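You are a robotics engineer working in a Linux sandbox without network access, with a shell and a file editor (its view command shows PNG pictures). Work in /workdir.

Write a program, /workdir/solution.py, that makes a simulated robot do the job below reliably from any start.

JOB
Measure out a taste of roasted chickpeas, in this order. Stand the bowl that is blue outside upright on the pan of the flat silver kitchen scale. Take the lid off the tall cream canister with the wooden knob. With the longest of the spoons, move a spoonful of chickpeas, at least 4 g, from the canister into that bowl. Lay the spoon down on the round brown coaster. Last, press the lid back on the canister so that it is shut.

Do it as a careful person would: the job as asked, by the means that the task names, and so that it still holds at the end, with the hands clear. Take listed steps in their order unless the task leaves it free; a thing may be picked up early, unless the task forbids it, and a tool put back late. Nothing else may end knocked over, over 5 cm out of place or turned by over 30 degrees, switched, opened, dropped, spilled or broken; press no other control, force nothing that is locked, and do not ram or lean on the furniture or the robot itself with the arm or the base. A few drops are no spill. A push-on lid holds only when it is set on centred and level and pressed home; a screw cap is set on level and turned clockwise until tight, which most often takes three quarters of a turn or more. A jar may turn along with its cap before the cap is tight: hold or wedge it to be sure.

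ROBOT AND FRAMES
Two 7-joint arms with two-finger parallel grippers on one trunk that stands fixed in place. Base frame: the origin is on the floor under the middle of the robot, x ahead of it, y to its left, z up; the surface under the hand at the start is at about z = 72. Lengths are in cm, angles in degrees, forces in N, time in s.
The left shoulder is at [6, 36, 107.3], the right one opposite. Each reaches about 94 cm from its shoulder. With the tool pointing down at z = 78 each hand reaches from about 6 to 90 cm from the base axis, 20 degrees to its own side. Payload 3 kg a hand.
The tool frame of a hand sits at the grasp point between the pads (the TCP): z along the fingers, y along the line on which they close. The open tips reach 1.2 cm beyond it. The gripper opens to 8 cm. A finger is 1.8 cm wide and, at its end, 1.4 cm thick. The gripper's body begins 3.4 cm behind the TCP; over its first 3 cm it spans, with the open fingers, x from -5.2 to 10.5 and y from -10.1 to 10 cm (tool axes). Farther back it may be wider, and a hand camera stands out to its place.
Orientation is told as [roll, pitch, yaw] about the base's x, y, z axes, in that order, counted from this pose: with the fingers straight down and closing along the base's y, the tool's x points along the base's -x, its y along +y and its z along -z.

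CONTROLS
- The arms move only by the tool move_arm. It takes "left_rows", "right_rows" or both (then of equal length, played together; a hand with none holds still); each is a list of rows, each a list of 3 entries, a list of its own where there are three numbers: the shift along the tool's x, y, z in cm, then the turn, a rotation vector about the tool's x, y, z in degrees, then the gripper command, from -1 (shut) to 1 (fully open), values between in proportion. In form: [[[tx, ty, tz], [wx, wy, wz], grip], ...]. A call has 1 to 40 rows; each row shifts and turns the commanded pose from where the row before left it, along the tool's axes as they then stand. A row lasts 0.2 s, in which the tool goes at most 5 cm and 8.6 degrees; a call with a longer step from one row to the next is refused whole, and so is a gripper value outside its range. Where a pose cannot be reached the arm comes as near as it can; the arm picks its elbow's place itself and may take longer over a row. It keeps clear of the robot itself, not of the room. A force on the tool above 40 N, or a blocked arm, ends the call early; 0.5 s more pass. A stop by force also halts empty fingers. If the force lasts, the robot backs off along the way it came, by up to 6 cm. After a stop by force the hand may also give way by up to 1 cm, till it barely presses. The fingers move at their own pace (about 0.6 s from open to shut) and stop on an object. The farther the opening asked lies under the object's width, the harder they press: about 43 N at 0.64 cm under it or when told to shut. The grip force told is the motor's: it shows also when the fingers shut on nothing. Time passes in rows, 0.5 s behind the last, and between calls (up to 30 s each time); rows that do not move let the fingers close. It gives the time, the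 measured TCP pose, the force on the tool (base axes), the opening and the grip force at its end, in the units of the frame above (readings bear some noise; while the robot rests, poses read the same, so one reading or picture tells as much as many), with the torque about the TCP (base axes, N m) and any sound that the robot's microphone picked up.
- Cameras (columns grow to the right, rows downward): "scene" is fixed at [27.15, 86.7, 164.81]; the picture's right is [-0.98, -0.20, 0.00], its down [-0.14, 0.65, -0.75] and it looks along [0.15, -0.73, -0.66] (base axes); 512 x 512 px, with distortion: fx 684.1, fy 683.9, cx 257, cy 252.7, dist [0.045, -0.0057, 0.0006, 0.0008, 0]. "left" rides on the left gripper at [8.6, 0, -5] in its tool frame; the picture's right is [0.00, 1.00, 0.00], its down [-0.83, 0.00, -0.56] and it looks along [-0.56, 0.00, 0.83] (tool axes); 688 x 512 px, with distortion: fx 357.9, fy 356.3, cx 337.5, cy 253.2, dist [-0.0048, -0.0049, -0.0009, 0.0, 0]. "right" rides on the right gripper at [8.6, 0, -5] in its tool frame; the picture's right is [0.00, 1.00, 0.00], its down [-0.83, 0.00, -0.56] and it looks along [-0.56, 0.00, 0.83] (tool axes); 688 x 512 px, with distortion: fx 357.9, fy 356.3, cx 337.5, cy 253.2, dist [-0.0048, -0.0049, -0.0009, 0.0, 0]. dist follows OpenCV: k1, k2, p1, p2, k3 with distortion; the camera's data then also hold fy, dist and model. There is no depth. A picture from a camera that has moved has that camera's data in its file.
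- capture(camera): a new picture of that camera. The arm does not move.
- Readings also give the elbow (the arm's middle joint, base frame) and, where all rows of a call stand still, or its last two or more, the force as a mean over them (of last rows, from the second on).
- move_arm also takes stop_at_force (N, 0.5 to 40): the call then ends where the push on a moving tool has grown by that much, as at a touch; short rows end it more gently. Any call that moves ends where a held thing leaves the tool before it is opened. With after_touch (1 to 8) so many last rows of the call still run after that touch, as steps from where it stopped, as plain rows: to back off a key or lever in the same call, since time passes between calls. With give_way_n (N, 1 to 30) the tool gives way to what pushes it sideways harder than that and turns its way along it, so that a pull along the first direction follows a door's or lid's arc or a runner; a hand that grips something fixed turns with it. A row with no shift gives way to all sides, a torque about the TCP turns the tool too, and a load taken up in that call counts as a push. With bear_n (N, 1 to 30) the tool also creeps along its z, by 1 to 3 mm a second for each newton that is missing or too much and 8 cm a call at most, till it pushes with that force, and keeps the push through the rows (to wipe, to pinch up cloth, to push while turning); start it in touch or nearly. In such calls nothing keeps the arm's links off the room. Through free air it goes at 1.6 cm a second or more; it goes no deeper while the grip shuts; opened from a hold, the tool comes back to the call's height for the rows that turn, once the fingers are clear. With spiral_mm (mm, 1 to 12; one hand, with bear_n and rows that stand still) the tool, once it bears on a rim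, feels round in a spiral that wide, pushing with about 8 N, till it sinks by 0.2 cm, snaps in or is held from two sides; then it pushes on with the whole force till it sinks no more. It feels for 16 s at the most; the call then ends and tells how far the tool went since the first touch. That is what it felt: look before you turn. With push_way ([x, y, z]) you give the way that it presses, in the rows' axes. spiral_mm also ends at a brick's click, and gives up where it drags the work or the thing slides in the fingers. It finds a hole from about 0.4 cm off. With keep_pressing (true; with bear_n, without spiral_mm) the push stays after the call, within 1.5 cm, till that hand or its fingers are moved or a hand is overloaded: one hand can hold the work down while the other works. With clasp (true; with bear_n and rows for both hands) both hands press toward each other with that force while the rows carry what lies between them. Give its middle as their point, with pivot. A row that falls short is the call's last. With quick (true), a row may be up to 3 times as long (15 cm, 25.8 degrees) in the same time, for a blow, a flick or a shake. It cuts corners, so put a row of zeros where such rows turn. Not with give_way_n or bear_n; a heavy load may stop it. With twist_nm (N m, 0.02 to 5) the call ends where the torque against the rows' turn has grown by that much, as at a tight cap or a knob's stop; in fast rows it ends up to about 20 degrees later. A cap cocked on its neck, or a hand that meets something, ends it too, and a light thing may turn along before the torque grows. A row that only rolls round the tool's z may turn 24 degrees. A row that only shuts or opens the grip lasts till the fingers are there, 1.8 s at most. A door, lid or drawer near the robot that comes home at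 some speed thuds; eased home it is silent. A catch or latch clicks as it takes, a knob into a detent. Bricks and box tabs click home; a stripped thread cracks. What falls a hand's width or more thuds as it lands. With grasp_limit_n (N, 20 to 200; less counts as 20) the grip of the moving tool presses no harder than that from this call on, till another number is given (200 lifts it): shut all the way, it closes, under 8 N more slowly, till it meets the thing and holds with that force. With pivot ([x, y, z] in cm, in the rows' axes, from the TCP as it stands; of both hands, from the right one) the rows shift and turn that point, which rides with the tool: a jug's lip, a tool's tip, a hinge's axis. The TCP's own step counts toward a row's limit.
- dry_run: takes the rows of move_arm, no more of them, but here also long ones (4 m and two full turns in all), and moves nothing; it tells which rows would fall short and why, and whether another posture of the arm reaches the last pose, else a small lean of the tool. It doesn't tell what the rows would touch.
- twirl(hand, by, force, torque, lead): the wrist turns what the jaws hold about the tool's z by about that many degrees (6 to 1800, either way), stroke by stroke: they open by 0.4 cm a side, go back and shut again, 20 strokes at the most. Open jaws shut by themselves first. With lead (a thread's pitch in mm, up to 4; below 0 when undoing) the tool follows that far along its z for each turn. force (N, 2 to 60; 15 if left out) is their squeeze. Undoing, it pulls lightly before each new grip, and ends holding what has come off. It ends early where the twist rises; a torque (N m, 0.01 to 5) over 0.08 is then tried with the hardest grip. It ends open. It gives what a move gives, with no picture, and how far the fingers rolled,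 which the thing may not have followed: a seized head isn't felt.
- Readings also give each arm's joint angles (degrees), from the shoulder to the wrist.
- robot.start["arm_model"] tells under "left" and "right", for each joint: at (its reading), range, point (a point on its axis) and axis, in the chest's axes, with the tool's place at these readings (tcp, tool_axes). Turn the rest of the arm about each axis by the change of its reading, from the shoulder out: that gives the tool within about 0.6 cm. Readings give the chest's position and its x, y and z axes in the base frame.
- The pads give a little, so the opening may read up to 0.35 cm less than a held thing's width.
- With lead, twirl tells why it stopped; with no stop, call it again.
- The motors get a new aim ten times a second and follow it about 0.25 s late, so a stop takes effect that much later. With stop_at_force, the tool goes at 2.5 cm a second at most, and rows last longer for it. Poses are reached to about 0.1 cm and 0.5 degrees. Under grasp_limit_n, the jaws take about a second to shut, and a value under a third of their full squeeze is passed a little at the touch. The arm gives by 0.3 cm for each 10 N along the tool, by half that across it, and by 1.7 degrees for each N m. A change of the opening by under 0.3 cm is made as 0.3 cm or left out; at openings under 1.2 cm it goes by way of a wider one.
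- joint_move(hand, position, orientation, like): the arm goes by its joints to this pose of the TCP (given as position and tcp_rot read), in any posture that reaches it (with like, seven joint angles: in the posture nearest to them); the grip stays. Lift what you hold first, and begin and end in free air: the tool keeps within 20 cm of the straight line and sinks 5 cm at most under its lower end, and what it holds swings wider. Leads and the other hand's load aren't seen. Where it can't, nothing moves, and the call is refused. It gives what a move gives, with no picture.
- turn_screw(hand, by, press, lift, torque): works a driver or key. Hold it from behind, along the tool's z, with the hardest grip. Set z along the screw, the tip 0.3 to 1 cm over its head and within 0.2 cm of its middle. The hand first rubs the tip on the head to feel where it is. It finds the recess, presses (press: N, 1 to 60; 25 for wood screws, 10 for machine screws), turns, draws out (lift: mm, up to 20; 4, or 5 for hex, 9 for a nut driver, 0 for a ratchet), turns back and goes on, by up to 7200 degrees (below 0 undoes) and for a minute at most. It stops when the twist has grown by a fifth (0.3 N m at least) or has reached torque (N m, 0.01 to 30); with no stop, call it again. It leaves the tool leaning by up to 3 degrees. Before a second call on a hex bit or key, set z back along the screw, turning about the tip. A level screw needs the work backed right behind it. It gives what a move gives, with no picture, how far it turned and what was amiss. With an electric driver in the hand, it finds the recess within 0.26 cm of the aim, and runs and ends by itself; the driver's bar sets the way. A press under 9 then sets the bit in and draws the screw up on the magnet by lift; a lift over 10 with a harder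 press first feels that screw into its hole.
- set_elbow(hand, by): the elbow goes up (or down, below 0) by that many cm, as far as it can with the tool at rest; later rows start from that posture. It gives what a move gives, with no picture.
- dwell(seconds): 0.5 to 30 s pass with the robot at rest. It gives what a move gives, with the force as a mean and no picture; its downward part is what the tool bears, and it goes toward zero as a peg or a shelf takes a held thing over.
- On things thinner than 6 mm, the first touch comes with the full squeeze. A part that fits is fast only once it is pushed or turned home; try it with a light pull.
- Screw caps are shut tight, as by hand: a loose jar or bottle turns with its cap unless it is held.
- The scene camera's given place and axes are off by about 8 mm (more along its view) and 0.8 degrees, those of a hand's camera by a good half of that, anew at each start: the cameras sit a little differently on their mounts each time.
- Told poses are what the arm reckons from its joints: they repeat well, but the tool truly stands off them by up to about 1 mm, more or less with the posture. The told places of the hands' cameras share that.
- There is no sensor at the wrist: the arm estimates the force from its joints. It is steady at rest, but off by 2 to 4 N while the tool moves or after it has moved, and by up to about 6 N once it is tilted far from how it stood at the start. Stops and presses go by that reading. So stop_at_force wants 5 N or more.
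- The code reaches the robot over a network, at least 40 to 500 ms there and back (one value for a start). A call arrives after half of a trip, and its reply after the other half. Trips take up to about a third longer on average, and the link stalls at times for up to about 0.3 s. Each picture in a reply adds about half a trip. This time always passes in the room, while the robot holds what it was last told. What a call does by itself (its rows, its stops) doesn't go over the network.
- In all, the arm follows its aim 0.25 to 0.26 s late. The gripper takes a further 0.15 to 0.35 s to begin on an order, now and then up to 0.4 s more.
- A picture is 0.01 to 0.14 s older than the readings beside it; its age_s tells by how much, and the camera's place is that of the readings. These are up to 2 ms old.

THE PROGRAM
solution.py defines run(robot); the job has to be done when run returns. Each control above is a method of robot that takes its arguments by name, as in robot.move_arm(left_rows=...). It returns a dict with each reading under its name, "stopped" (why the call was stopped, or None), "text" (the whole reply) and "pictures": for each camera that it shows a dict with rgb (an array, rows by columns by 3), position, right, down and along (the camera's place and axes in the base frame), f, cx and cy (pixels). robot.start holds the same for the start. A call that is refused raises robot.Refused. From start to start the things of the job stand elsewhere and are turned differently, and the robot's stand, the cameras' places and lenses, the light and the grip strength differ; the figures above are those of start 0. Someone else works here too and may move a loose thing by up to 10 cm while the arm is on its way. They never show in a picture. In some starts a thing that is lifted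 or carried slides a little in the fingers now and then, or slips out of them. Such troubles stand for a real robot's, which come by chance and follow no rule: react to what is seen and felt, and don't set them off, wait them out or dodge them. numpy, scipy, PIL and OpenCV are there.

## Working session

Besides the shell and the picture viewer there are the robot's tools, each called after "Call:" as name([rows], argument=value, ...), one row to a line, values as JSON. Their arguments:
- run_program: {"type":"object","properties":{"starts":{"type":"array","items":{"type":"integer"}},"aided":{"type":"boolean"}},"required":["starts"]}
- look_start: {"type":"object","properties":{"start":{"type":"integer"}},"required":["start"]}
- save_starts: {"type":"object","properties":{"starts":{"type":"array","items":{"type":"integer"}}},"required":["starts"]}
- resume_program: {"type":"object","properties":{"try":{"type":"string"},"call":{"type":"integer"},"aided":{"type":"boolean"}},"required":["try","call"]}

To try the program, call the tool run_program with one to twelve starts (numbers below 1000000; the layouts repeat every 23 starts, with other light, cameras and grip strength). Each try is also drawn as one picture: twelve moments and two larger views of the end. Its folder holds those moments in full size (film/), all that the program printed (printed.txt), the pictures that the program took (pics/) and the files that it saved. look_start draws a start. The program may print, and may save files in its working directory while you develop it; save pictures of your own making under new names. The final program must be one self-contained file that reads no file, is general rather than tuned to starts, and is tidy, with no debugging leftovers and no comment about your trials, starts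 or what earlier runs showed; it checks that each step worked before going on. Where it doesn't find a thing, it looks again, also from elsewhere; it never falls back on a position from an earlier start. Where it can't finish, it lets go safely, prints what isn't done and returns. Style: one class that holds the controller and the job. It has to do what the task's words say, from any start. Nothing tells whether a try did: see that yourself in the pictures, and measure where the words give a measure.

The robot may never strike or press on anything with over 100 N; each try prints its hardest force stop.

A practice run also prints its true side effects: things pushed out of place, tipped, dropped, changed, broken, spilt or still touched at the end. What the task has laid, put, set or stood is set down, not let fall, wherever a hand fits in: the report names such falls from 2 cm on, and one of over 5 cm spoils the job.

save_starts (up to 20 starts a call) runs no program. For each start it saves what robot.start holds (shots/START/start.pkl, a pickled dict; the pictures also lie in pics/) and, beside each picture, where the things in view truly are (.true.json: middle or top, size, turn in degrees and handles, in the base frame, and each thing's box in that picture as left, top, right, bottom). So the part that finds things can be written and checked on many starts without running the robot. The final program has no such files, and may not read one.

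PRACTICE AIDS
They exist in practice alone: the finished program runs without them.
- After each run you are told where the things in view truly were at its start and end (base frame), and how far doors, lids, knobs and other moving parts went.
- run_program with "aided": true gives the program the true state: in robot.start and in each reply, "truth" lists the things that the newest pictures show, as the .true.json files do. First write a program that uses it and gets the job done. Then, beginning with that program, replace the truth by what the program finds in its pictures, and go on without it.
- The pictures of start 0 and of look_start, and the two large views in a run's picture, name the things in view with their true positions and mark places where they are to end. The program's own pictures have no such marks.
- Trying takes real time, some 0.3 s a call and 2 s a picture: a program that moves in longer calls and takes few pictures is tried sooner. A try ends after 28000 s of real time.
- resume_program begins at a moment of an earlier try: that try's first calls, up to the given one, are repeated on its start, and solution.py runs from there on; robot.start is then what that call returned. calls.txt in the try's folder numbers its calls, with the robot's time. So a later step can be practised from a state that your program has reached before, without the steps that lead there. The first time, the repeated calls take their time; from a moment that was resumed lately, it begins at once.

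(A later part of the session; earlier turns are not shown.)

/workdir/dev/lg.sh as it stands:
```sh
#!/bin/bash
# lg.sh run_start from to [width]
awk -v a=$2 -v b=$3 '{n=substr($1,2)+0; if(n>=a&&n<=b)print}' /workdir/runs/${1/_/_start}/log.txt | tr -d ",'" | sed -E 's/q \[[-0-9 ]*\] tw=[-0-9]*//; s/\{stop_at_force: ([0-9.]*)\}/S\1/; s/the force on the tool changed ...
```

```bash
cd /workdir; cat src/e_job.py
```

```text
    def fill_depth(self, view):
        """How far under the canister's rim its plain wall gives way to chickpeas."""
        canister, depths = self.things["canister"], np.arange(2.0, 9.0, 0.1)
        wall = np.array([lathe((5.1, CANISTER_HEIGHT - depth)) for depth in depths])
        eye = place(inv(canister), view["camera"][:3, 3])
        mouth = eye + (wall - eye) * (eye[2] - CANISTER_HEIGHT) / (eye[2] - wall[..., 2:])
        seen = np.hypot(mouth[..., 0], mouth[..., 1]) < 4.4
        red = view["log"][..., 0]
        grain = np.abs(cv2.GaussianBlur(red, (0, 0), 1.0) - cv2.GaussianBlur(red, (0, 0), 2.0))
        rough = (self.sample(grain, self.project(view, place(canister, wall))) * seen).sum(1) / (seen.sum(1) + 1e-6)
        return depths[np.argmax(rough > (rough.min() + np.percentile(rough, 75)) / 2)]

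    def read_display(self, view):
        """The three digits that the scale shows, or NaN if they aren't clear."""
        x, y = np.mgrid[21:-21:-1, 49:-22:-1] / 16
        pixels = self.project(view, place(self.things["scale"] @ DISPLAY, np.dstack([x, y, 0 * x])))
        ink = -self.sample(np.float32(view["picture"]["rgb"]).mean(2), pixels)
        match = np.array([cv2.matchTemplate(ink, digit, cv2.TM_CCOEFF_NORMED) for digit in DIGITS])
        match = np.array(np.split(match, 3, axis=2))
        row, column = np.unravel_index(match.max(1).sum(0).argmax(), match.shape[2:])
        match = match[..., row, column]
        return float(match.argmax(1) @ (100, 10, 1)) if match.max(1).min() > 0.8 else np.nan

    def guesses(self, view, name):
        """Poses in which a thing may be that isn't where it was."""
        known = self.things[name]
        guesses = [guess for foot in {TABLE, TABLE + PAN[2, 3], self.ground(name, known)}
                   for _, guess in self.candidates(view, name, foot) if self.ground(name, guess) == foot]
        if name == "spoon" and self.spoon_fell:
            guesses = [guess for guess in guesses if self.clearance(place(guess, BODY[name]), LOW_THINGS).min() > -2]
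            guesses += [self.things[vessel] @ turn(z=yaw) @ shift(y=aside) @ leaning
                        for vessel, leaning in LEANING for yaw in range(0, 360, 6) for aside in (-1.8, 0, 1.8)]
        return [guess for guess in guesses if apart(guess, known) < 25]

    def look(self, name, askew=False):
        """Update a thing's pose from a new picture; gives the picture, or None if the thing isn't seen."""
        view, known = self.snap(self.hand), self.things[name]
        askew = askew or tilt(known) > 3

        def refine(guess):
            loose = (ROLLED if tilt(guess) < 3 else PITCHED) if name == "spoon" else ASKEW if askew else UPWARD
            return (guess, *self.fit(view, name, guess, FREEDOM[name] + loose))

        finds = [refine(known)]
        if finds[0][2] < 0.7:
            finds += map(refine, self.guesses(view, name))
        guess, pose, support, edges = max(finds, key=lambda find: find[2] * min(len(find[3]), 100))
        unmoved = guess is known or alike(pose, known, 1.0, FREEDOM[name][5] or 180)
        if support < (0.45 if unmoved else 0.6) or len(edges) < 36:
            return None
        if name == "spoon":
            self.spoon_rolled = tilt(guess) < 3 and abs(pose[2, 1]) > np.sin(np.radians(9))
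            pose = levelled(pose, guess[2, 3]) if tilt(guess) < 3 else pose
        elif not askew:
            pose[2, 3] = guess[2, 3]
        elif tilt(pose) < 6:
            foot = self.ground(name, pose)
            pose = levelled(pose, foot if abs(pose[2, 3] - foot) < 0.7 else pose[2, 3])
        if name == "lid" and self.lid_is_on() and pose[2, 3] == TABLE + LID_SEAT:
            self.things["canister"] = shift(*pose[:2, 3], TABLE)
        self.things[name] = pose
        return view

    def lookouts(self, point, heights):
        """Bring the camera over a point, to another side of it at each turn of the loop; a full spoon stays level."""
        cost = np.zeros(len(HEADINGS))
        outlook = shift(z=-18) @ POUR[0] @ inv(self.in_hand) if self.laden else LOOK_DOWN
        for height in heights:
            poses = shift(*point) @ HEADINGS @ shift(4, 6, height) @ outlook
            best = self.roomiest(poses[:, None], cost=cost)
            cost += np.roll(0.5 * np.abs(np.linspace(-1, 1, len(cost))), best)
            self.travel(poses[best])
            yield

    def inspect(self, name, heights=(28, 32, 36), askew=False):
        """Look at a thing from above, from one side after another till it is seen; gives the picture."""
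        for _ in self.lookouts(place(self.things[name], (0, 0, SOLID[name][3])), heights):
            view = self.look(name, askew)
            if view:
                return view
        raise RuntimeError(f"the {name} is not to be seen")

    def find(self, name, askew=False):
        """Look for a thing from here and, if need be, from other places."""
        return self.look(name, askew) or self.inspect(name, askew=askew)

    def search(self, name):
        """Look for a thing that has got away from the fingers, beginning with the surface under it."""
        pose = self.things[name]
        self.things[name] = levelled(pose, self.ground(name, pose))
        self.find(name, askew=True)

    def spoon_is_leaning(self):
        return tilt(self.things["spoon"]) > 10

    def side_views(self):
        """Pictures of the spoon from its two sides, as far as the hand gets there."""
        spoon = levelled(self.things["spoon"], self.things["spoon"][2, 3])
        sides, yaws = np.array(list(itertools.product((0, 180), (-20, 0, 15, 165, 180, 200)))).T
        poses = np.array([spoon @ turn(z=side) @ shift(0, 17, 27) @ turn(z=yaw) @ LOOK_DOWN
                          for side, yaw in zip(sides, yaws)])
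        sight = np.linspace(place(spoon, SPOON_HOLLOW), (poses @ CAMERA)[:, :3, 3], 12)[2:]
        cost = -merit(np.maximum(self.clearance(sight, LOW_THINGS).min(0), 0))
        for _ in range(2):
            best = self.roomiest(poses[:, None], cost=cost)
            cost += 3 * (sides == sides[best]) * (1 + (np.abs(yaws - yaws[best]) < 90))
            self.travel(poses[best])
            yield self.snap(self.hand)

    def spoon_is_upturned(self):
        """Whether the spoon lies hollow down, which only a look from its side tells."""
        self.inspect("spoon")
        view, spoon = next(self.side_views()), self.things["spoon"]
        upright, upturned = (self.fit(view, "spoon", pose, FREEDOM["spoon"] + ROLLED, 1.5)[1]
                             for pose in (spoon, spoon @ UPTURN))
        return upturned > upright

    def weigh(self):
        """The grams that the scale shows, or NaN if its display can't be read from any side."""
        for _ in self.lookouts(place(self.things["scale"] @ DISPLAY, (-4, 0, 0)), (26, 24, 28)):
            view = self.look("scale")
            grams = self.read_display(view) if view else np.nan
            if not np.isnan(grams):
                return grams
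        return np.nan

    def survey(self):
        """Find all things with both cameras, calibrate these, and map the clutter."""
        views, self.things = [], {}
        for lap in range(3):
            for x, y, z, yaw, pitch in SURVEY:
                goals = {hand: self.stance(hand, x - 5 * lap, y + 5 * lap, z + 3 * lap, yaw, pitch) for hand in HANDS}
                self.play({hand: self.route(hand, [goals[hand]], far=True) for hand in HANDS})
                views += [self.snap(hand) for hand in HANDS]
            self.identify(views)
            if len(self.things) == len(SHAPES):
                break
        else:
            raise RuntimeError("not found: " + ", ".join(set(SHAPES) - set(self.things)))
        self.calibrate(views)
        self.map_clutter(views)
        points = np.vstack([place(pose, BODY[name]) for name, pose in self.things.items()])
        points = points[points[:, 2] < TABLE + 2, :2]
        self.table_box = points.min(0), points.max(0)

    # ------------------------------------------------------------------ handling

    def take(self, name, plan):
        """Grasp a thing with the hand and grip that `plan` gives, and follow it if it is moved."""
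        for _ in range(4):
            hand, grip = plan()
            self.use(hand)
            self.opening[hand] = GAP[name]
            planned = self.things[name]
            self.travel(shift(z=HOVER) @ self.things[name] @ grip)
            self.find(name)
            if alike(planned, self.things[name], 1.5, 25) and self.descend(name, grip) and self.grasp(name):
                return
        raise RuntimeError(f"the {name} could not be grasped")

    def lower(self, goal, beyond):
        """Go down to a pose, and a little beyond it, till a touch; gives the height that is left over the pose.

        The force reading is noisy, so a touch that comes too early counts only if it comes twice.
        """
        short = self.tool()[2, 3] - goal[2, 3]
        for _ in range(2):
            self.move([shift(z=short - 0.4) @ goal, shift(z=-beyond) @ goal], 0.25, stop_at_force=6)
            short = self.tool()[2, 3] - goal[2, 3]
            if short < 0.4:
                break
        return short

    def level_spoon(self, goal):
        """Press the handle flat with the shut fingers, since a spoon that is gripped aslant flips over."""
        self.set_jaws(0.0)
        self.lower(goal, 0.0)
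        self.go([shift(z=3) @ goal], 0.5)
        self.set_jaws(GAP["spoon"])
        return self.look("spoon")

    def descend(self, name, grip):
        """Lower the open fingers round a thing; False if it has gone or something is in the way."""
        goal = self.things[name] @ grip
        self.travel(shift(z=HOVER - 3) @ goal)
        there = self.move([shift(z=3) @ goal], 0.5, stop_at_force=GUARD_N) and self.look(name)
        if there and name == "spoon" and self.spoon_rolled and alike(goal, self.things[name] @ grip, 0.8, 5):
            there = self.level_spoon(self.things[name] @ grip)
        if there and alike(goal, self.things[name] @ grip, 0.8, 5):
            short = self.lower(self.things[name] @ grip, 1.0 if name == "spoon" else 0.0)
            if name == "spoon" and short < 2.2:
                self.things[name] = shift(z=max(short, 0)) @ self.things[name]
                self.rise(0.15)
                return True
            if short < 0.4:
                return True
        self.rise(HOVER - 3)
        self.find(name)
        return False

    def grasp(self, name):
        """Shut the fingers and note how the thing lies in them; False if they don't have it."""
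        self.set_jaws(0.0)
        narrowest, widest = GRIP_WIDTH[name]
        if narrowest < self.reading[self.hand + "_gripper_width"] < widest:
            known = self.things[name]
            view = self.snap(self.hand)
            pose, support, _ = self.fit(view, name, known, SHOVED[name])
            if support > 0.4:
                pose[2, 3] = known[2, 3]
                self.held, self.in_hand, self.droop = name, inv(self.tool()) @ pose, 0.0
                self.hold_bias = inv(self.fit_held(view, self.in_hand, SLIDE[name])[0]) @ self.in_hand
                return True
        self.set_jaws(GAP[name])
        self.rise(HOVER)
        self.search(name)
        return False

    def fit_held(self, view, in_hand, freedom):
        """Refine the held thing's pose in the tool's frame; gives it, its support and the number of its edges."""
        pose, support, edges = self.fit(view, self.held, self.tool() @ in_hand, freedom, 0.5, inv(in_hand) @ PINCH)
        return inv(self.tool()) @ pose, support, len(edges)

    def check_hold(self):
        """See whether the held thing has swung or slid in the fingers, and allow for that.

        A heaped spoon shows no clear outline, so it is taken to lie as it did when it was empty.
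        """
        if self.held == "spoon" and self.good_grip and self.reading[self.hand + "_gripper_width"] < 0.4:
            self.good_grip, self.laden, self.spoon_fell = False, False, True
            raise RuntimeError("the spoon has flipped in the fingers")
        if self.laden:
            return
        view, slide, before = self.snap(self.hand), np.array(SLIDE[self.held]), self.in_hand
        expected = before @ inv(self.hold_bias)
        best = 1.15 * np.prod(self.fit_held(view, expected, 0.01 * slide)[1:])
        for x, y in SWINGS[self.held]:
            pose, support, count = self.fit_held(view, swing(x, y) @ expected, slide)
            evidence = support * count * (1 - abs(y) / 125)
            if support > 0.5 and evidence > best:
                best, self.in_hand = evidence, pose @ self.hold_bias
        self.things[self.held] = self.tool() @ self.in_hand
        if self.held == "spoon":
            self.droop += rotvec(self.in_hand @ inv(before))[1]

    def laying_grip(self):
        """The tool's pose in the held thing's frame as that is laid down; its base presses a drooping spoon back."""
        return inv(self.in_hand) @ swing(0, self.droop)

    def holding(self, poses):
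        """The tool poses that bring the held thing to poses."""
        return poses @ np.where(poses[..., 2:3, 3:] < TABLE + 6, self.laying_grip(), inv(self.in_hand))

    def carry(self, pose):
        goal, body = self.holding(pose), BODY[self.held]
        sag = place(pose, body)[:, 2].min() - place(goal @ self.in_hand, body)[:, 2].min()
        self.travel(shift(z=max(sag, 0)) @ goal)

    def best_heading(self, target, path=np.eye(4)[None], ignore=()):
        """The turn about a target's axis at which the held thing is best led along a path there."""
        return target @ HEADINGS[self.roomiest(self.holding(target @ HEADINGS[:, None] @ path), ignore)]

    def hover(self, base, aim, height):
        """Carry the held thing over the pose that `aim` gives on the thing `base`, and follow that if it is moved."""
        for _ in range(5):
            planned, hold, pose = self.things[base], self.in_hand, aim()
            self.carry(shift(z=height) @ pose)
            self.check_hold()
            self.find(base)
            if alike(planned, self.things[base], 1.0, 10) and alike(hold, self.in_hand, 5.0, 8):
                pose = self.things[base] @ inv(planned) @ pose
                self.carry(shift(z=height) @ pose)
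                return pose
        raise RuntimeError(f"the {base} does not stay in its place")

    def release(self):
        name, self.held = self.held, None
        self.set_jaws(GAP[name])
        self.go([shift(z=3) @ self.tool(), shift(z=HOVER) @ self.tool()], 1.5)

    def set_down(self, pose):
        """Lower the held thing from just above a pose till it rests there, and let go."""
        name = self.held
        if self.lower(self.holding(pose), 0.0 if name == "spoon" else 1.5) > 1.5:
            raise RuntimeError(f"something is in the way of the {name}")
        self.release()
        self.things[name] = levelled(pose, pose[2, 3])
        self.find(name, askew=True)

    def put_aside(self, next_hand, next_grip, reserved=None):
        pose = self.free_place(next_hand, next_grip, reserved)
        self.carry(shift(z=3.0 if self.held == "spoon" else 1.8) @ pose)
        self.check_hold()
        self.set_down(pose)

    # ------------------------------------------------------------------ the job

    def bowl_is_on_pan(self):
        bowl = self.things["bowl"]
        return alike(bowl, self.things["scale"] @ PAN, 3.0 if self.spoonfuls else 2.2) and tilt(bowl) < 6

    def lid_is_on(self):
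        return self.held != "lid" and alike(self.things["lid"], shift(z=LID_SEAT) @ self.things["canister"], 0.8)

    def stand_bowl(self):
        """Stand the bowl on the pan unless it is there, and weigh it while it is empty."""
        if not self.held and not self.bowl_is_on_pan():
            self.take("bowl", lambda: self.plan_transfer("bowl", RIM_GRIPS, self.pan_place(), "scale"))
            self.rise(3.4, 1.0)
            self.check_hold()
        if self.held:
            self.set_down(self.hover("scale", lambda: self.best_heading(self.pan_place(), ignore=("scale",)), 1.8))
        if not self.spoonfuls:
            self.empty_grams = self.weigh()
        if not self.bowl_is_on_pan():
            raise RuntimeError("the bowl does not stand upright in the middle of the pan")

    def take_lid(self):
        seat = shift(z=LID_SEAT) @ self.things["canister"]
        self.take("lid", lambda: self.plan_transfer("lid", [KNOB_GRIP], seat, "canister"))
        self.rise(2.5, 0.4)
        self.check_hold()

    def open_canister(self):
        """Lay the lid on the table, and see how full the canister is."""
        if not self.held and self.things["lid"][2, 3] > TABLE + 5:
            self.take_lid()
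            if self.last_sound != "pop" and not self.look("canister"):
                self.set_down(levelled(self.things["lid"], TABLE + LID_SEAT))
                raise RuntimeError("the lid did not come off")
        if self.held:
            self.put_aside(self.hand, self.laying_grip(), self.spoon_space())
        self.fill = self.fill_depth(self.inspect("canister", (21, 26, 31)))

    def turn_spoon_over(self):
        """Hold an upturned spoon on its side and pass it to the other hand, which takes it from its proper top."""
        self.travel(MEETING @ turn(x=-90 * SIDE[self.hand]) @ DOWN)
        self.in_hand, self.hold_bias = self.in_hand @ UPTURN, np.eye(4)
        self.check_hold()
        spoon, grip, free = self.things["spoon"], inv(self.in_hand), OTHER[self.hand]
        self.in_hand = self.in_hand @ inv(UPTURN)
        x = grip[0, 3] + (4 if grip[0, 3] < -3 else -4)
        goal = spoon @ shift(x, 0, np.interp(x, *HANDLE.T[::2]) + 0.2) @ turn(z=180 * (grip[0, 0] > 0)) @ DOWN
        self.opening[free] = OPEN / 2
        self.play({free: self.route(free, [goal @ shift(z=-6)], far=True)})
        if self.play({free: self.route(free, [goal], 0.5)}, stop_at_force=GUARD_N):
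            self.opening[free] = 0.0
            self.play({free: [goal] * 3})
            if 0.4 < self.reading[free + "_gripper_width"] < GRIP_WIDTH["spoon"][1]:
                self.hand, free, self.in_hand, self.droop = free, self.hand, inv(goal) @ spoon, 0.0
        self.opening[free] = OPEN / 2
        self.play({free: [self.tool(free)] * 3})
        self.play({free: self.route(free, [self.tool(free) @ shift(z=-10), self.stance(free, *PARKED)], far=True)})

    def drag_spoon(self):
        """Pull a spoon that is hemmed in toward the open, with the shut fingers pressed on it."""
        hand, touch, pull = self.plan_drag()
        self.use(hand)
        self.opening[hand] = 0.0
        self.travel(shift(z=HOVER) @ touch)
        if self.move([shift(z=3) @ touch], 0.5, stop_at_force=GUARD_N) and self.lower(touch, 1.0) < 2.2:
            self.move([pull @ self.tool()], 0.4, bear_n=5)
        self.rise(HOVER, 1.5)
        self.inspect("spoon")

    def take_leaning_spoon(self, grips, scooping):
        """Lift the spoon out of the vessel in which it leans; only several pictures tell how steeply it does."""
        views = [self.snap(self.hand), *self.side_views()]
        finds = [self.triangulate(views, "spoon", self.things["spoon"] @ turn(y=pitch), FREEDOM["spoon"] + PROPPED)
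                 for pitch in (0, -7, 7, -14)]
        spoon = max(finds, key=lambda find: find[1])[0]
        upturned = tilt(spoon) > 90
        spoon = self.things["spoon"] = spoon @ inv(UPTURN) if upturned else spoon
        hand, grip, free = self.plan_spoon(grips, scooping)
        self.good_grip = free and not (upturned and scooping)
        if not self.good_grip:
            hand, grip, _ = self.any_spoon_grip(END_GRIPS)
        self.use(hand)
        self.opening[hand] = OPEN / 2
        self.travel(shift(z=6) @ spoon @ grip)
        self.move([spoon @ shift(z=-0.4) @ grip], 0.4, stop_at_force=GUARD_N)
        self.set_jaws(0.0)
        if not 0.4 < self.reading[hand + "_gripper_width"] < GRIP_WIDTH["spoon"][1]:
            raise RuntimeError("the spoon could not be grasped")
        self.held, self.in_hand, self.hold_bias, self.droop = "spoon", inv(self.tool()) @ spoon, np.eye(4), 0.0
        self.rise(9.0, 0.5)
        pose, support, _ = self.fit_held(self.snap(hand), self.in_hand, np.array([0.5, 0.3, 0.3, 6, 4, 3]))
        self.in_hand = pose if support > 0.6 else self.in_hand

    def take_lying_spoon(self, grips, scooping):
        """Lift the spoon in one of these grips if it can be, else in any, and turn it hollow up if it is to scoop."""
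        upturned = scooping and self.spoon_fell and self.spoon_is_upturned()

        def plan():
            for _ in range(4):
                hand, grip, free = self.plan_spoon(grips, scooping)
                self.good_grip = free and not upturned
                if not self.good_grip:
                    hand, grip, free = self.any_spoon_grip(CARRY_GRIPS)
                if free:
                    return hand, grip
                self.drag_spoon()
            raise RuntimeError("there is no room to grip the spoon")

        self.take("spoon", plan)
        self.rise(3.0, 1.0)
        if upturned:
            self.turn_spoon_over()

    def take_spoon(self, scooping):
        """Get the spoon into a hand that can do what is left; if need be, it is first laid down elsewhere."""
        grips = SCOOP_GRIPS if scooping else np.vstack([SCOOP_GRIPS, CARRY_GRIPS[::2]])
        for _ in range(5):
            if self.held:
                self.put_aside(*self.plan_spoon(grips, scooping)[:2])
            if self.spoon_is_leaning():
                self.inspect("spoon")
            take = self.take_leaning_spoon if self.spoon_is_leaning() else self.take_lying_spoon
            take(grips, scooping)
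            self.check_hold()
            if self.good_grip:
                return
        raise RuntimeError("the spoon can't be taken as it is needed")

    def lead_spoon(self, poses, step, spin, **options):
        """Lead the spoon by its tip; after a touch it goes on a little higher. False if it doesn't get through."""
        tip = SPOON_TIP[:3, 3]
        for lift in (0.0, 0.4, 0.8):
            if self.move(self.holding(shift(z=lift) @ poses), step, spin, place(self.in_hand, tip), **options):
                return True
            gaps = place(poses, [tip])[:, 0] - place(self.things["spoon"], tip)
            poses = poses[np.linalg.norm(gaps, axis=1).argmin():]
        return False

    def scoop(self):
        """Dig a spoonful out of the canister and bring it level over the rim."""
        path = scoop_path(self.fill + DIG + 0.4 * self.spoonfuls)
        level = self.hover(
            "canister", lambda: self.best_heading(self.things["canister"], path, ("canister",)) @ path[0], 0.5)
        path = level @ inv(path[0]) @ path
        entered = self.lead_spoon(path[1:2], 1.0, 6.0) and self.lead_spoon(path[2:3], 0.5, 3.0, stop_at_force=GUARD_N)
        if entered:
            self.lead_spoon(path[3:6], 0.4, 3.0, stop_at_force=10)
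        if not entered or not self.lead_spoon(path[6:], 0.4, 3.0, stop_at_force=10):
            self.rise(self.fill + DIG + 3, 1.0)
            raise RuntimeError("the spoon met something in the canister")
        self.laden = True

    def pour(self):
        """Tip the spoon out low in the bowl."""
        level = self.hover("bowl", lambda: self.best_heading(self.things["bowl"], POUR, ("bowl",)) @ POUR[0], 2.0)
        path = level @ inv(POUR[0]) @ POUR
        poured = self.lead_spoon(path, 0.6, 4.0, stop_at_force=GUARD_N)
        if poured:
            self.lead_spoon(np.array([shift(z=0.8) @ path[-1], path[-1]] * 2), 1.0, 4.0)
        self.stay(3)
        self.rise(7.0)
        self.laden, self.good_grip, self.grams = False, False, None
        self.spoonfuls += 1
        if not poured:
            raise RuntimeError("the spoon met something in the bowl")

    def enough_served(self):
        """Whether the scale shows enough with the spoon off it; if it can't be read, a second spoonful makes sure."""
        if self.grams is None:
            if not self.held:
                self.take_spoon(False)
                self.good_grip = False
            self.grams = self.weigh() - self.empty_grams
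        return self.spoonfuls > 1 if np.isnan(self.grams) else self.grams >= WANTED_GRAMS

    def serve(self):
        """Spoon chickpeas into the bowl till there are enough."""
        while not self.enough_served():
            if self.spoonfuls >= MOST_SPOONFULS:
                raise RuntimeError(f"only {self.grams:.0f} g are in the bowl")
            if not (self.held and self.good_grip):
                self.take_spoon(True)
            if not self.laden:
                self.scoop()
            self.pour()

    def spoon_is_on_coaster(self):
        points = place(inv(self.things["coaster"]) @ self.things["spoon"], [(0, 0, 0), (SPOON_HOLLOW[0], 0, 0)])
        return not self.held and np.linalg.norm(points, axis=1).max() < 4.7

    def rest_spoon(self):
        """Lay the spoon with its hollow and its middle on the coaster."""
        rest = SPOON_REST[None]
        if not self.spoon_is_on_coaster():
            if not self.held or self.spoon_room(self.hand, self.laying_grip()[None], "coaster", rest) < LEAST_ROOM:
                self.take_spoon(False)
            self.set_down(self.hover(
                "coaster", lambda: self.best_heading(self.things["coaster"], rest, ("coaster",)) @ SPOON_REST, 3.0))
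        self.find("coaster")
        if not self.spoon_is_on_coaster():
            raise RuntimeError("the spoon does not lie on the coaster")

    def shut_canister(self):
        """Set the lid on and press it till it snaps home."""
        if not self.held:
            self.take_lid()
        seat = self.hover("canister", lambda: self.best_heading(shift(z=LID_SEAT) @ self.things["canister"],
                                                                ignore=("canister",)), 4.5)
        self.last_sound = None
        self.move([shift(z=3) @ self.holding(seat), shift(z=-0.6) @ self.holding(seat)], 0.25, stop_at_force=8)
        if self.things["lid"][2, 3] > seat[2, 3] + 0.6:
            self.stay(5, bear_n=12, spiral_mm=7)
        if self.last_sound != "snap":
            self.stay(8, bear_n=30)
        self.release()
        self.find("lid", askew=True)
        if self.last_sound != "snap" or not self.lid_is_on():
            raise RuntimeError("the lid has not snapped shut")

    def withdraw(self):
        """Set down what is still held and take the hand away."""
        if self.held:
            self.put_aside(self.hand, self.laying_grip())
        if self.clutter is not None:
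            self.park()

    def recover(self, trouble):
        """Get the hand clear after a mishap, and see where a thing that slipped out has come to lie."""
        if "out of reach" in trouble and not self.laden and self.held != "bowl":
            self.unwind()
        elif self.held:
            self.rise(2.0, 1.0)
        elif self.tool()[2, 3] < TABLE + 22 or self.lost:
            if self.lost == "bowl" and self.reading[self.hand + "_gripper_width"] > 0.2:
                sink = max(self.things["bowl"][2, 3] - TABLE - 2.4, 0.1)
                self.move([shift(z=-sink) @ self.tool()], 0.4, stop_at_force=5)
            self.set_jaws(max(self.opening[self.hand], GAP["spoon"]))
            self.rise(8.0, 1.5)
        if self.lost:
            self.spoon_fell |= self.lost == "spoon"
            self.search(self.lost)
            self.lost = None

    def attempt(self, step):
        """Do a step, and again after a mishap; False if it fails each time."""
        trouble = ""
        for _ in range(6):
            try:
                if trouble:
                    self.recover(trouble)
                step()
                return True
            except (RuntimeError, self.robot.Refused) as error:
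                trouble = f"Trouble: {error}."
                print(trouble)
        return False

    def run(self):
        """Do the steps in their order, and tell what has come of it."""
        steps = [(self.survey, "find the things"), (self.stand_bowl, "stand the bowl on the scale"),
                 (self.open_canister, "take the lid off"), (self.serve, "spoon the chickpeas into the bowl"),
                 (self.rest_spoon, "lay the spoon on the coaster"), (self.stand_bowl, "leave the bowl on the scale"),
                 (self.shut_canister, "press the lid on"), (self.withdraw, "take the hand away")]
        while steps and self.attempt(steps[0][0]):
            steps.pop(0)
        if steps:
            self.attempt(self.withdraw)
            print("Not done: " + ", ".join(words for _, words in steps[:-1] or steps) + ".")
        elif np.isnan(self.grams):
            print("Done, but the weight of the chickpeas could not be read.")
        else:
            print(f"Done, with {self.grams:.0f} g of chickpeas in the bowl.")


def run(robot):
    TasteJob(robot).run()
```

```bash
cd /workdir/dev; ./lg.sh 051_153 0 400 170 | head -150
```

```text
[0 0s] STEP survey
[1 2s] mv l 6 [47.95 16.05 111.95] d=0.09/0.1 F [0.9 -0.4 1.3] w 8.0 
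[4 4s] mv l 6 [65.08 15.99 108.12] d=0.14/0.5 F [0.5 0.9 1.9] w 8.0 
[7 8s] mv l 13 [58.09 23.96 109.87] d=0.16/0.5 F [0.8 0.9 0.8] w 8.0 
[9 8s] bowl[0.06 0.03] scale[-0.01 0.04] coaster[0.07 0.03] spoon[0.05 0.03] lid[0.04 0.08] canister[0.04 0.08]
[9 8s] STEP stand_bowl
[10 20s] mv r 14 [31.99 -52.06 114.89] d=0.13/0.3 F [1.6 0.6 0.2] w 8.0 
[11 23s] mv l 10 [46.81 12.38 90.74] d=0.11/0.1 F [0.9 -0.2 1.3] w 3.52 
[12 23s] look p07 bowl True [0.89/286] moved=0.09 err=[-0.0 0.09 0.0] tilt=0/0
[13 24s] mv l 1 [46.92 12.49 87.9] d=0.14/0.1 F [0.8 0.5 1.3] w 3.52 
[14 28s] mv l 15 S7.0 [46.76 12.38 80.73] d=0.14/0.4 F [0.6 -0.1 0.8] w 3.52 
[15 28s] look p08 bowl True [0.80/154] moved=0.06 err=[0.06 0.1 0.0] tilt=0/0
[16 31s] mv l 13 S6 [46.88 12.48 77.87] d=0.07/0.1 F [0.9 -0.8 2.2] w 3.52 
[17 33s] mv l 3 [46.87 12.5 77.87] d=0.02/0.2 F [0.5 -1.6 1.1] w 0.89 
[18 33s] grasp p09 bowl True [0.86/88 0.88/90] err=[-0.04 -0.1 0.0] tilt=0/0 in_hand [ 0.26 -5.67 7.22] bias [ 0.02 -0.05 -0.1 ] [-0.2 -0.1 0. ]
[19 34s] mv l 2 [46.9 12.55 79.6] d=0.07/0.3 F [-0.7 0.5 -3.4] w 0.92 
[20 35s] mv l 2 [46.87 12.43 81.3] d=0.08/0.4 F [-0.3 0.0 -2.5] w 0.92 
[21 35s] hold p10 bowl [0.00/18 0.83/94] [ 0.02 -0.09 0.01] [-3.9 0.2 0. ] err=[0.23 0.02 0.01] tilt=4/4
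[23 36s] mv l 2 [46.76 9.63 81.27] d=0.07/0.3 F [1.6 0.8 -2.7] w 0.92 
[24 37s] mv l 2 [46.83 6.83 81.36] d=0.10/0.4 F [-0.7 0.0 -3.4] w 0.92 
[25 38s] mv l 2 [46.63 4.15 81.29] d=0.05/0.4 F [-0.4 -0.9 -3.0] w 0.92 
[26 40s] mv l 2 [46.53 1.42 81.39] d=0.07/0.3 F [0.6 -1.3 -2.2] w 0.92 
[27 41s] mv l 2 [46.39 -1.19 81.29] d=0.08/0.1 F [0.7 1.2 -2.2] w 0.92 
[28 42s] mv l 2 [46.33 -3.62 81.4] d=0.13/0.2 F [-0.1 0.1 -3.0] w 0.92 
[29 43s] mv l 2 [46.11 -6.36 81.31] d=0.13/0.3 F [1.5 0.2 -2.7] w 0.92 
[30 44s] mv l 2 [46.03 -8.74 81.42] d=0.04/0.5 F [-0.8 1.9 -4.2] w 0.92 
[31 45s] mv l 2 [45.93 -11.06 81.39] d=0.11/0.3 F [1.1 -0.2 -3.8] w 0.92 
[32 46s] mv l 2 [45.85 -13.61 81.41] d=0.08/0.1 F [-1.5 0.4 -2.3] w 0.92 
[33 47s] mv l 2 [45.67 -15.84 81.35] d=0.08/0.3 F [0.1 0.2 -3.4] w 0.92 
[34 48s] mv l 2 [45.57 -18.17 81.5] d=0.10/0.5 F [-0.1 -0.4 -3.2] w 0.92 
[35 49s] mv l 2 [45.59 -20.41 81.38] d=0.06/0.2 F [0.4 -0.3 -1.8] w 0.92 
[36 50s] mv l 2 [45.55 -22.58 81.39] d=0.06/0.3 F [0.3 0.4 -2.4] w 0.92 
[37 51s] mv l 2 [45.55 -24.74 81.5] d=0.05/0.2 F [0.0 -0.2 -4.5] w 0.92 
[38 52s] mv l 2 [45.53 -25.84 81.5] d=0.06/0.4 F [0.9 -0.2 -1.6] w 0.92 
[39 52s] hold p11 bowl [0.20/23 0.77/87] [-0.09 -0.08 -0.02] [-0.4 -0.5 0. ] err=[0.01 -0.04 -0.06] tilt=1/0
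[40 52s] look p12 scale True [0.93/88] moved=0.15 err=[0.09 0.15 0.0] tilt=0/0
[41 53s] mv l 1 [45.61 -25.78 81.34] d=0.09/0.3 F [0.3 -0.9 -3.2] w 0.92 
[42 56s] mv l 14 S6 [45.66 -25.85 79.54] d=1.43/0.2 F [-0.4 -1.9 -1.1] w 0.9 row 12 (left hand): FORCE
[43 58s] mv l 3 [45.68 -25.82 79.44] d=0.11/0.0 F [-0.4 -1.1 0.0] w 3.49 
[44 60s] mv l 10 [45.68 -25.79 92.51] d=0.08/0.0 F [-1.0 0.3 -0.8] w 3.49 
[45 60s] look p13 bowl True [0.80/255] moved=0.33 err=[0.14 0.25 0.0] tilt=0/0
[47 63s] mv l 10 [32.68 -15.66 92.11] d=0.06/0.3 F [0.7 -1.5 1.0] w 3.49 
[48 63s] look p14 scale True [1.00/94] moved=0.15 err=[0.14 0.01 0.0] tilt=0/0
[48 63s] display p14 333.0
[48 63s] STEP open_canister
[49 67s] mv l 14 [69.6 -7.89 101.09] d=0.09/0.3 F [0.6 -0.2 0.2] w 4.6 
[50 67s] look p15 lid True [0.84/143] moved=0.07 err=[0.05 0.02 0.0] tilt=0/0
[51 68s] mv l 1 [69.65 -7.87 98.12] d=0.07/0.4 F [0.4 -0.3 0.2] w 4.6 
[52 71s] mv l 15 S7.0 [69.66 -7.89 91.04] d=0.01/0.3 F [-1.8 0.2 1.0] w 4.6 
[53 71s] look p16 lid True [0.67/123 0.67/123] moved=0.03 err=[0.06 0.04 0.0] tilt=0/0
[54 75s] mv l 13 S6 [69.65 -7.84 87.99] d=0.06/0.3 F [-0.3 -0.2 1.1] w 4.6 
[55 77s] mv l 3 [69.58 -7.86 87.97] d=0.08/0.3 F [0.6 -1.0 1.4] w 1.96 pop 
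[56 77s] grasp p17 lid True [0.62/83 0.67/89] err=[0.06 0.04 0.0] tilt=0/0 in_hand [0. 0.03 3.87] bias [0. 0.01 0.02] [ 1.6 -0.3 0. ]
[57 79s] mv l 7 [69.63 -7.88 90.54] d=0.09/0.0 F [0.9 -0.2 -1.7] w 1.96 
[58 79s] hold p18 lid [0.81/108 0.79/109] [ 0. 0. -0.] [-0. 0. 0.] err=[0.07 0.02 0.07] tilt=0/0
[59 85s] mv l 23 [45.43 16.21 77.75] d=0.16/0.2 F [0.8 -0.9 0.3] w 1.95 
[60 85s] hold p19 lid [0.50/68 0.96/128] [-0.08 0.04 0.11] [ 3.2 0.8 -0. ] err=[0.11 -0.02 0.07] tilt=3/3
[61 88s] mv l 14 S6 [45.55 16.1 76.0] d=1.53/0.2 F [0.8 0.2 -0.5] w 1.93 row 10 (left hand): FORCE
[62 89s] mv l 3 [45.47 16.23 76.02] d=0.15/0.1 F [0.5 0.0 0.9] w 4.63 
[63 92s] mv l 10 [45.39 16.22 89.0] d=0.08/0.1 F [0.4 1.3 -0.1] w 4.63 
[64 92s] look p20 lid True [1.00/171] moved=0.45 err=[0.02 -0.0 0.0] tilt=0/0
[66 95s] mv l 11 [63.81 -5.31 98.94] d=0.11/0.3 F [0.5 0.1 -0.2] w 4.63 
[67 95s] look p21 canister True [0.84/231] moved=0.07 err=[0.02 0.1 0.05] tilt=0/0
[67 95s] fill p21 5.0
[67 95s] STEP serve
[68 100s] mv l 23 [32.08 52.08 115.16] d=0.20/0.1 F [0.7 0.1 0.9] w 4.63 
[69 106s] mv r 25 [38.8 1.03 86.62] d=0.09/0.3 F [2.5 -0.4 -0.1] w 2.64 
[70 106s] look p22 spoon True [0.95/175] moved=0.26 err=[-0.19 -0.09 0.0] tilt=0/0 yaw=0
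[71 107s] mv r 1 [38.59 0.78 83.59] d=0.06/0.4 F [1.3 1.1 -1.0] w 2.64 
[72 111s] mv r 15 S7.0 [38.55 0.83 76.53] d=0.06/0.3 F [2.1 -0.2 -0.4] w 2.64 
[73 111s] look p23 spoon True [0.95/279] moved=0.06 err=[-0.2 -0.15 0.0] tilt=0/0 yaw=0
[74 114s] mv r 17 S6 [38.65 0.78 73.5] d=0.92/0.3 F [-0.1 -0.1 1.3] w 2.62 row 15 (right hand): FORCE
[75 115s] mv r 1 [38.68 0.76 73.63] d=0.04/0.0 F [1.2 -0.2 -0.4] w 2.64 
[76 117s] mv r 3 [38.68 0.76 73.64] d=0.01/0.0 F [1.2 -0.1 -0.5] w 0.73 
[77 117s] grasp p24 spoon True [0.80/153 0.79/153] err=[-0.2 -0.05 0.0] tilt=0/2 yaw=-1 in_hand [0.39 0.11 2.09] bias [0. 0.01 0.01] [ 0.1 0.3 -0.1]
[78 118s] mv r 4 [38.62 0.78 76.63] d=0.06/0.0 F [1.9 0.7 -2.8] w 0.73 
[79 118s] hold p25 spoon [0.84/160 0.84/161] [ 0. -0. 0.] [ 0. -0. -0.] err=[-0.15 -0.14 -0.01] tilt=0/2 yaw=1
[81 124s] mv r 20 [65.67 -0.65 88.81] d=0.09/0.2 F [1.7 -1.0 -2.0] w 0.73 
[82 124s] hold p26 spoon [0.37/66 0.85/160] [-0.03 0.04 0.02] [0. 0.1 0.8] err=[-0.29 0.02 -0.06] tilt=8/8 yaw=0
[83 124s] look p27 canister True [0.72/183] moved=0.33 err=[-0.31 0.11 0.05] tilt=0/0
[84 126s] mv r 1 [65.31 -0.64 88.78] d=0.07/0.4 F [0.9 -0.6 -2.8] w 0.73 
[85 128s] mv r 11 [66.74 -2.93 96.45] d=0.05/0.3 F [1.3 0.0 -0.9] w 0.73 
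[86 132s] mv r 14 S7.0 [66.77 -3.09 90.01] d=0.09/0.4 F [1.6 -0.6 0.1] w 0.7 
[87 136s] mv r 15 S10 [68.1 -5.49 86.8] d=0.10/0.4 F [1.5 1.4 -0.9] w 0.7 
[88 143s] mv r 32 S10 [65.36 -0.58 88.26] d=0.02/0.3 F [0.5 -0.2 -1.1] w 0.7 
[90 149s] mv r 29 [46.88 -12.79 85.3] d=0.14/0.4 F [1.4 0.6 -1.2] w 0.7 
[91 149s] look p28 bowl True [0.92/215] moved=0.40 err=[-0.21 0.04 0.0] tilt=0/0
[92 150s] mv r 1 [46.52 -13.2 85.42] d=0.10/0.4 F [0.4 0.3 -1.8] w 0.7 
[93 157s] mv r 32 S7.0 [49.79 -18.57 87.91] d=0.14/0.3 F [1.8 0.5 -1.0] w 0.7 
[94 159s] mv r 4 [49.66 -18.65 87.78] d=0.09/0.3 F [1.3 1.3 -1.7] w 0.7 
[95 160s] mv r 3 [49.65 -18.66 87.79] d=0.02/0.0 F [1.2 1.2 -1.7] w 0.7 
[96 161s] mv r 3 [49.66 -18.7 94.85] d=0.07/0.1 F [0.7 0.7 -3.2] w 0.7 
[98 165s] mv r 15 [41.73 -17.17 92.08] d=0.09/0.4 F [0.1 0.7 -1.5] w 0.7 
[99 165s] look p29 scale True [1.00/46] moved=0.31 err=[-0.16 0.08 0.0] tilt=0/0
[99 165s] display p29 nan
[101 172s] mv r 29 [33.94 -26.82 90.27] d=0.14/0.2 F [1.4 0.8 -1.6] w 0.7 
[102 172s] look p30 scale True [1.00/92] moved=0.32 err=[0.14 -0.01 0.0] tilt=0/0
[102 172s] display p30 342.0
[102 172s] STEP rest_spoon
[104 181s] mv r 40 [62.19 15.73 79.08] d=0.23/0.4 F [3.4 -0.3 -0.4] w 0.68 
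[105 182s] mv r 1 [62.05 15.84 77.02] d=0.05/0.5 F [1.5 -0.1 -1.5] w 0.68 
[106 182s] hold p31 spoon [0.27/47 0.66/109] [-0.18 -0.01 0.14] [ -0. -13.7 -0.7] err=[0.43 -0.31 0.09] tilt=12/6 yaw=0
[107 182s] look p32 coaster True [1.00/92] moved=0.32 err=[-0.23 -0.06 0.0] tilt=0/0
[109 183s] mv r 1 [62.0 15.73 78.65] d=0.04/0.4 F [0.9 -0.1 -2.1] w 0.68 
[110 183s] hold p33 spoon [0.57/97 0.74/129] [-0.01 0.07 0.06] [-0. -1.6 -3.1] err=[0.36 -0.36 -0.06] tilt=14/6 yaw=3
[111 183s] look p34 coaster True [0.99/88] moved=0.02 err=[-0.22 -0.04 0.0] tilt=0/0
[112 185s] mv r 1 [62.01 15.74 78.96] d=0.04/0.2 F [2.1 0.0 -1.8] w 0.68 
[113 190s] mv r 20 S6 [62.1 15.75 74.35] d=0.14/0.1 F [1.4 1.2 0.7] w 0.68 row 20 (right hand): FORCE
[114 191s] mv r 3 [62.1 15.75 74.35] d=0.00/0.0 F [1.3 1.2 0.2] w 2.56 
[115 194s] mv r 10 [62.09 15.75 87.39] d=0.04/0.1 F [2.0 0.6 -1.3] w 2.56 
[116 194s] look p35 spoon True [0.82/137] moved=0.56 err=[-0.05 0.04 0.05] tilt=0/4 yaw=-1
[117 194s] look p36 coaster True [1.00/94] moved=0.17 err=[-0.18 -0.03 0.0] tilt=0/0
[117 194s] STEP stand_bowl
[117 194s] STEP shut_canister
[118 196s] mv r 7 [45.05 16.29 88.96] d=0.07/0.1 F [0.0 1.8 -0.9] w 4.58 
[119 196s] look p37 lid True [1.00/167] moved=0.26 err=[-0.24 0.03 0.0] tilt=0/0
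[120 198s] mv r 1 [44.92 16.3 86.0] d=0.08/0.1 F [0.3 0.0 -0.9] w 4.58 
[121 201s] mv r 15 S7.0 [44.92 16.3 78.91] d=0.08/0.1 F [2.0 0.8 -0.5] w 4.58 
[122 201s] look p38 lid True [0.93/171] moved=0.03 err=[-0.26 0.04 0.0] tilt=0/0
[123 204s] mv r 13 S6 [44.82 16.37 75.94] d=0.03/0.4 F [0.1 -0.6 -0.5] w 4.58 
[124 206s] mv r 3 [44.82 16.38 75.95] d=0.01/0.0 F [-0.1 -0.9 0.3] w 1.93 
[125 206s] grasp p39 lid True [0.93/121 0.95/125] err=[-0.16 0.14 0.0] tilt=0/0 in_hand [0.04 0.12 3.95] bias [ 0.01 -0.01 -0.17] [-0.6 -0.3 0. ]
[126 208s] mv r 7 [44.86 16.41 78.49] d=0.06/0.0 F [1.0 -0.5 -2.5] w 1.93 
[127 208s] hold p40 lid [0.95/125 0.95/124] [ 0. 0. -0.] [-0. 0. -0.] err=[-0.22 0.08 -0.06] tilt=0/0
[129 210s] mv r 23 [44.87 16.36 86.53] d=34.91/30.0 F [1.1 0.3 -1.8] w 0.0 row 4 (right hand): the held thing left the tool; the commanded pose i
[129 210s] ERROR the lid slipped out of the fingers [shut_canister:1386 hover:1150 carry:1140 travel:405 go:347 move:343 play:312 send:1490 send:302]
[129 210s] RECOVER 
[130 212s] mv r 3 [44.84 16.35 86.54] d=0.03/0.1 F [1.0 0.6 -1.2] w 2.59 
[131 214s] mv r 6 [44.87 16.29 94.53] d=0.07/0.1 F [0.2 0.8 -1.0] w 2.59 
[132 214s] look p41 lid True [1.00/142] moved=0.41 err=[-0.18 0.08 0.0] tilt=0/0
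[133 215s] mv r 3 [45.06 16.52 88.95] d=0.07/0.1 F [1.2 -0.4 -1.0] w 4.6 
[134 215s] look p42 lid True [1.00/168] moved=0.03 err=[-0.19 0.05 0.0] tilt=0/0
[135 216s] mv r 1 [45.12 16.39 85.91] d=0.07/0.1 F [2.3 -0.8 -0.4] w 4.6 
[136 219s] mv r 14 S7.0 [45.14 16.46 78.91] d=0.05/0.1 F [1.5 -0.2 -0.2] w 4.6 
[137 219s] look p43 lid True [0.93/171] moved=0.06 err=[-0.25 0.07 0.0] tilt=0/0
[138 223s] mv r 13 S6 [45.0 16.47 75.96] d=0.05/0.4 F [0.6 -0.4 -0.5] w 4.6 
[139 224s] mv r 3 [44.98 16.48 75.99] d=0.04/0.4 F [0.9 -0.6 -0.4] w 1.92 
[140 224s] grasp p44 lid True [0.92/122 0.95/126] err=[-0.15 0.17 0.0] tilt=0/0 in_hand [0.11 0.11 3.99] bias [ 0.01 -0.01 -0.17] [-0.7 -0.3 0. ]
[141 227s] mv r 7 [45.03 16.46 78.52] d=0.06/0.1 F [1.1 -0.3 -2.7] w 1.92 
[142 227s] hold p45 lid [0.95/123 0.95/124] [0. 0. 0.] [0. 0. 0.] err=[-0.21 0.01 0.03] tilt=0/0
[144 232s] mv r 23 [69.36 -7.64 92.81] d=0.23/0.2 F [0.5 -0.9 -1.2] w 1.83 
[145 232s] hold p46 lid [0.00/17 0.55/73] [ 0.3 -0.24 0.51] [ 4. -1.9 -0. ] err=[-0.03 0.0 0.7] tilt=4/13
[146 232s] look p47 canister True [1.00/56] moved=0.13 err=[-0.19 0.07 0.05] tilt=0/0
[147 234s] mv r 1 [69.21 -7.47 93.01] d=0.11/0.2 F [1.1 -0.3 -2.8] w 1.83 
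[148 236s] mv r 21 S8 [69.25 -7.42 91.37] d=3.36/0.4 F [0.6 0.9 -0.3] w 1.83 row 10 (right hand): FORCE
[149 238s] mv r 5 {bear_n: 12 spiral_mm: 7} [69.26 -7.45 91.03] d=0.34/0.1 F [0.7 1.2 -1.2] w 0.0 row 4 (right hand): the held thing left the tool; the commanded pose i
[149 238s] ERROR the lid slipped out of the fingers [shut_canister:1391 stay:357 send:1490 send:302]
[149 238s] RECOVER 
[150 239s] mv r 3 [69.26 -7.45 91.03] d=0.00/0.0 F [0.8 1.3 -1.2] w 2.59 
[151 241s] mv r 6 [69.28 -7.42 99.0] d=0.05/0.1 F [1.4 0.4 -1.7] w 2.59 
```

```bash
cd /workdir/dev; ./lg.sh 051_153 148 400 260 | head -80; tail -n +1 ../runs/051_start153/calls.txt | sed -n 145,185p | cut -c1-250
```

```text
[148 236s] mv r 21 S8 [69.25 -7.42 91.37] d=3.36/0.4 F [0.6 0.9 -0.3] w 1.83 row 10 (right hand): FORCE
[149 238s] mv r 5 {bear_n: 12 spiral_mm: 7} [69.26 -7.45 91.03] d=0.34/0.1 F [0.7 1.2 -1.2] w 0.0 row 4 (right hand): the held thing left the tool; the commanded pose i
[149 238s] ERROR the lid slipped out of the fingers [shut_canister:1391 stay:357 send:1490 send:302]
[149 238s] RECOVER 
[150 239s] mv r 3 [69.26 -7.45 91.03] d=0.00/0.0 F [0.8 1.3 -1.2] w 2.59 
[151 241s] mv r 6 [69.28 -7.42 99.0] d=0.05/0.1 F [1.4 0.4 -1.7] w 2.59 
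[152 241s] look p48 lid True [0.82/152] moved=0.22 err=[-0.11 0.11 0.11] tilt=10/10
[153 244s] mv r 10 [68.51 -7.64 101.96] d=0.03/0.2 F [1.7 1.0 -0.3] w 4.6 
[154 244s] look p49 lid True [0.97/151] moved=0.13 err=[-0.2 0.02 -0.0] tilt=10/10
[155 245s] mv r 1 [68.4 -7.73 98.82] d=0.00/0.2 F [1.1 -0.6 -0.7] w 4.6 
[156 248s] mv r 14 S7.0 [68.46 -7.76 91.84] d=0.07/0.3 F [1.3 0.0 0.0] w 4.6 
[157 248s] look p50 lid True [0.91/161] moved=0.04 err=[-0.25 0.01 0.08] tilt=10/10
[158 251s] mv r 13 S6 [68.34 -7.68 88.91] d=0.07/0.2 F [1.4 0.7 0.2] w 4.6 
[159 253s] mv r 3 [68.33 -7.68 88.9] d=0.01/0.1 F [1.3 0.4 0.1] w 1.91 
[160 253s] grasp p51 lid True [0.91/121 0.92/119] err=[-0.25 0.01 0.08] tilt=10/10 in_hand [0.03 0.09 3.94] bias [-0. -0. -0.05] [-0.1 -0.3 0. ]
[161 255s] mv r 7 [68.31 -7.69 91.38] d=0.03/0.0 F [1.1 0.3 -2.9] w 1.89 
[162 255s] hold p52 lid [0.89/115 0.89/115] [-0. 0. 0.] [0. 0. 0.] err=[-0.29 -0.03 0.06] tilt=10/10
[164 257s] mv r 3 [69.41 -7.7 92.47] d=0.09/0.2 F [0.1 -0.3 -2.2] w 1.89 
[165 257s] hold p53 lid [0.93/123 0.95/124] [-0. 0. 0.] [0. 0. 0.] err=[-0.32 0.12 0.13] tilt=0/0
[166 257s] look p54 canister True [0.53/62] moved=0.07 err=[-0.1 -0.0 0.05] tilt=0/0
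[167 258s] mv r 1 [69.51 -7.81 92.59] d=0.09/0.2 F [0.2 0.0 -1.8] w 1.89 
[168 263s] mv r 22 S8 [69.41 -7.86 88.23] d=0.79/0.3 F [1.3 0.6 -1.7] w 1.91 row 22 (right hand): FORCE
[169 264s] mv r 8 {bear_n: 30} [69.55 -7.81 88.08] d=0.21/0.6 F [1.3 0.9 -0.6] w 1.91 row 5 (right hand): the force on the tool passed its limit at 40 N (th
[170 266s] mv r 3 [69.55 -7.81 88.0] d=0.08/0.0 F [1.4 0.3 -1.0] w 4.6 snap 
[171 269s] mv r 10 [69.64 -7.86 101.02] d=0.10/0.0 F [0.7 1.1 -0.6] w 4.6 
[172 269s] look p55 lid True [0.84/141] moved=0.04 err=[-0.2 0.03 0.1] tilt=0/0
[172 269s] STEP withdraw
[173 274s] mv r 21 [31.98 -51.95 115.05] d=0.07/0.2 F [2.1 0.0 -0.6] w 4.6 
145 232.5 s capture
146 232.7 s capture
147 233.8 s move_arm
148 236.4 s move_arm
149 237.6 s move_arm
150 239.0 s move_arm
151 240.8 s move_arm
152 240.9 s capture
153 243.6 s move_arm
154 243.7 s capture
155 244.6 s move_arm
156 248.0 s move_arm
157 248.1 s capture
158 251.4 s move_arm
159 253.0 s move_arm
160 253.1 s capture
161 255.2 s move_arm
162 255.3 s capture
163 255.5 s dry_run
164 256.7 s move_arm
165 256.8 s capture
166 257.0 s capture
167 257.9 s move_arm
168 262.9 s move_arm
169 264.4 s move_arm
170 266.0 s move_arm
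171 268.6 s move_arm
172 268.7 s capture
173 273.6 s move_arm
```

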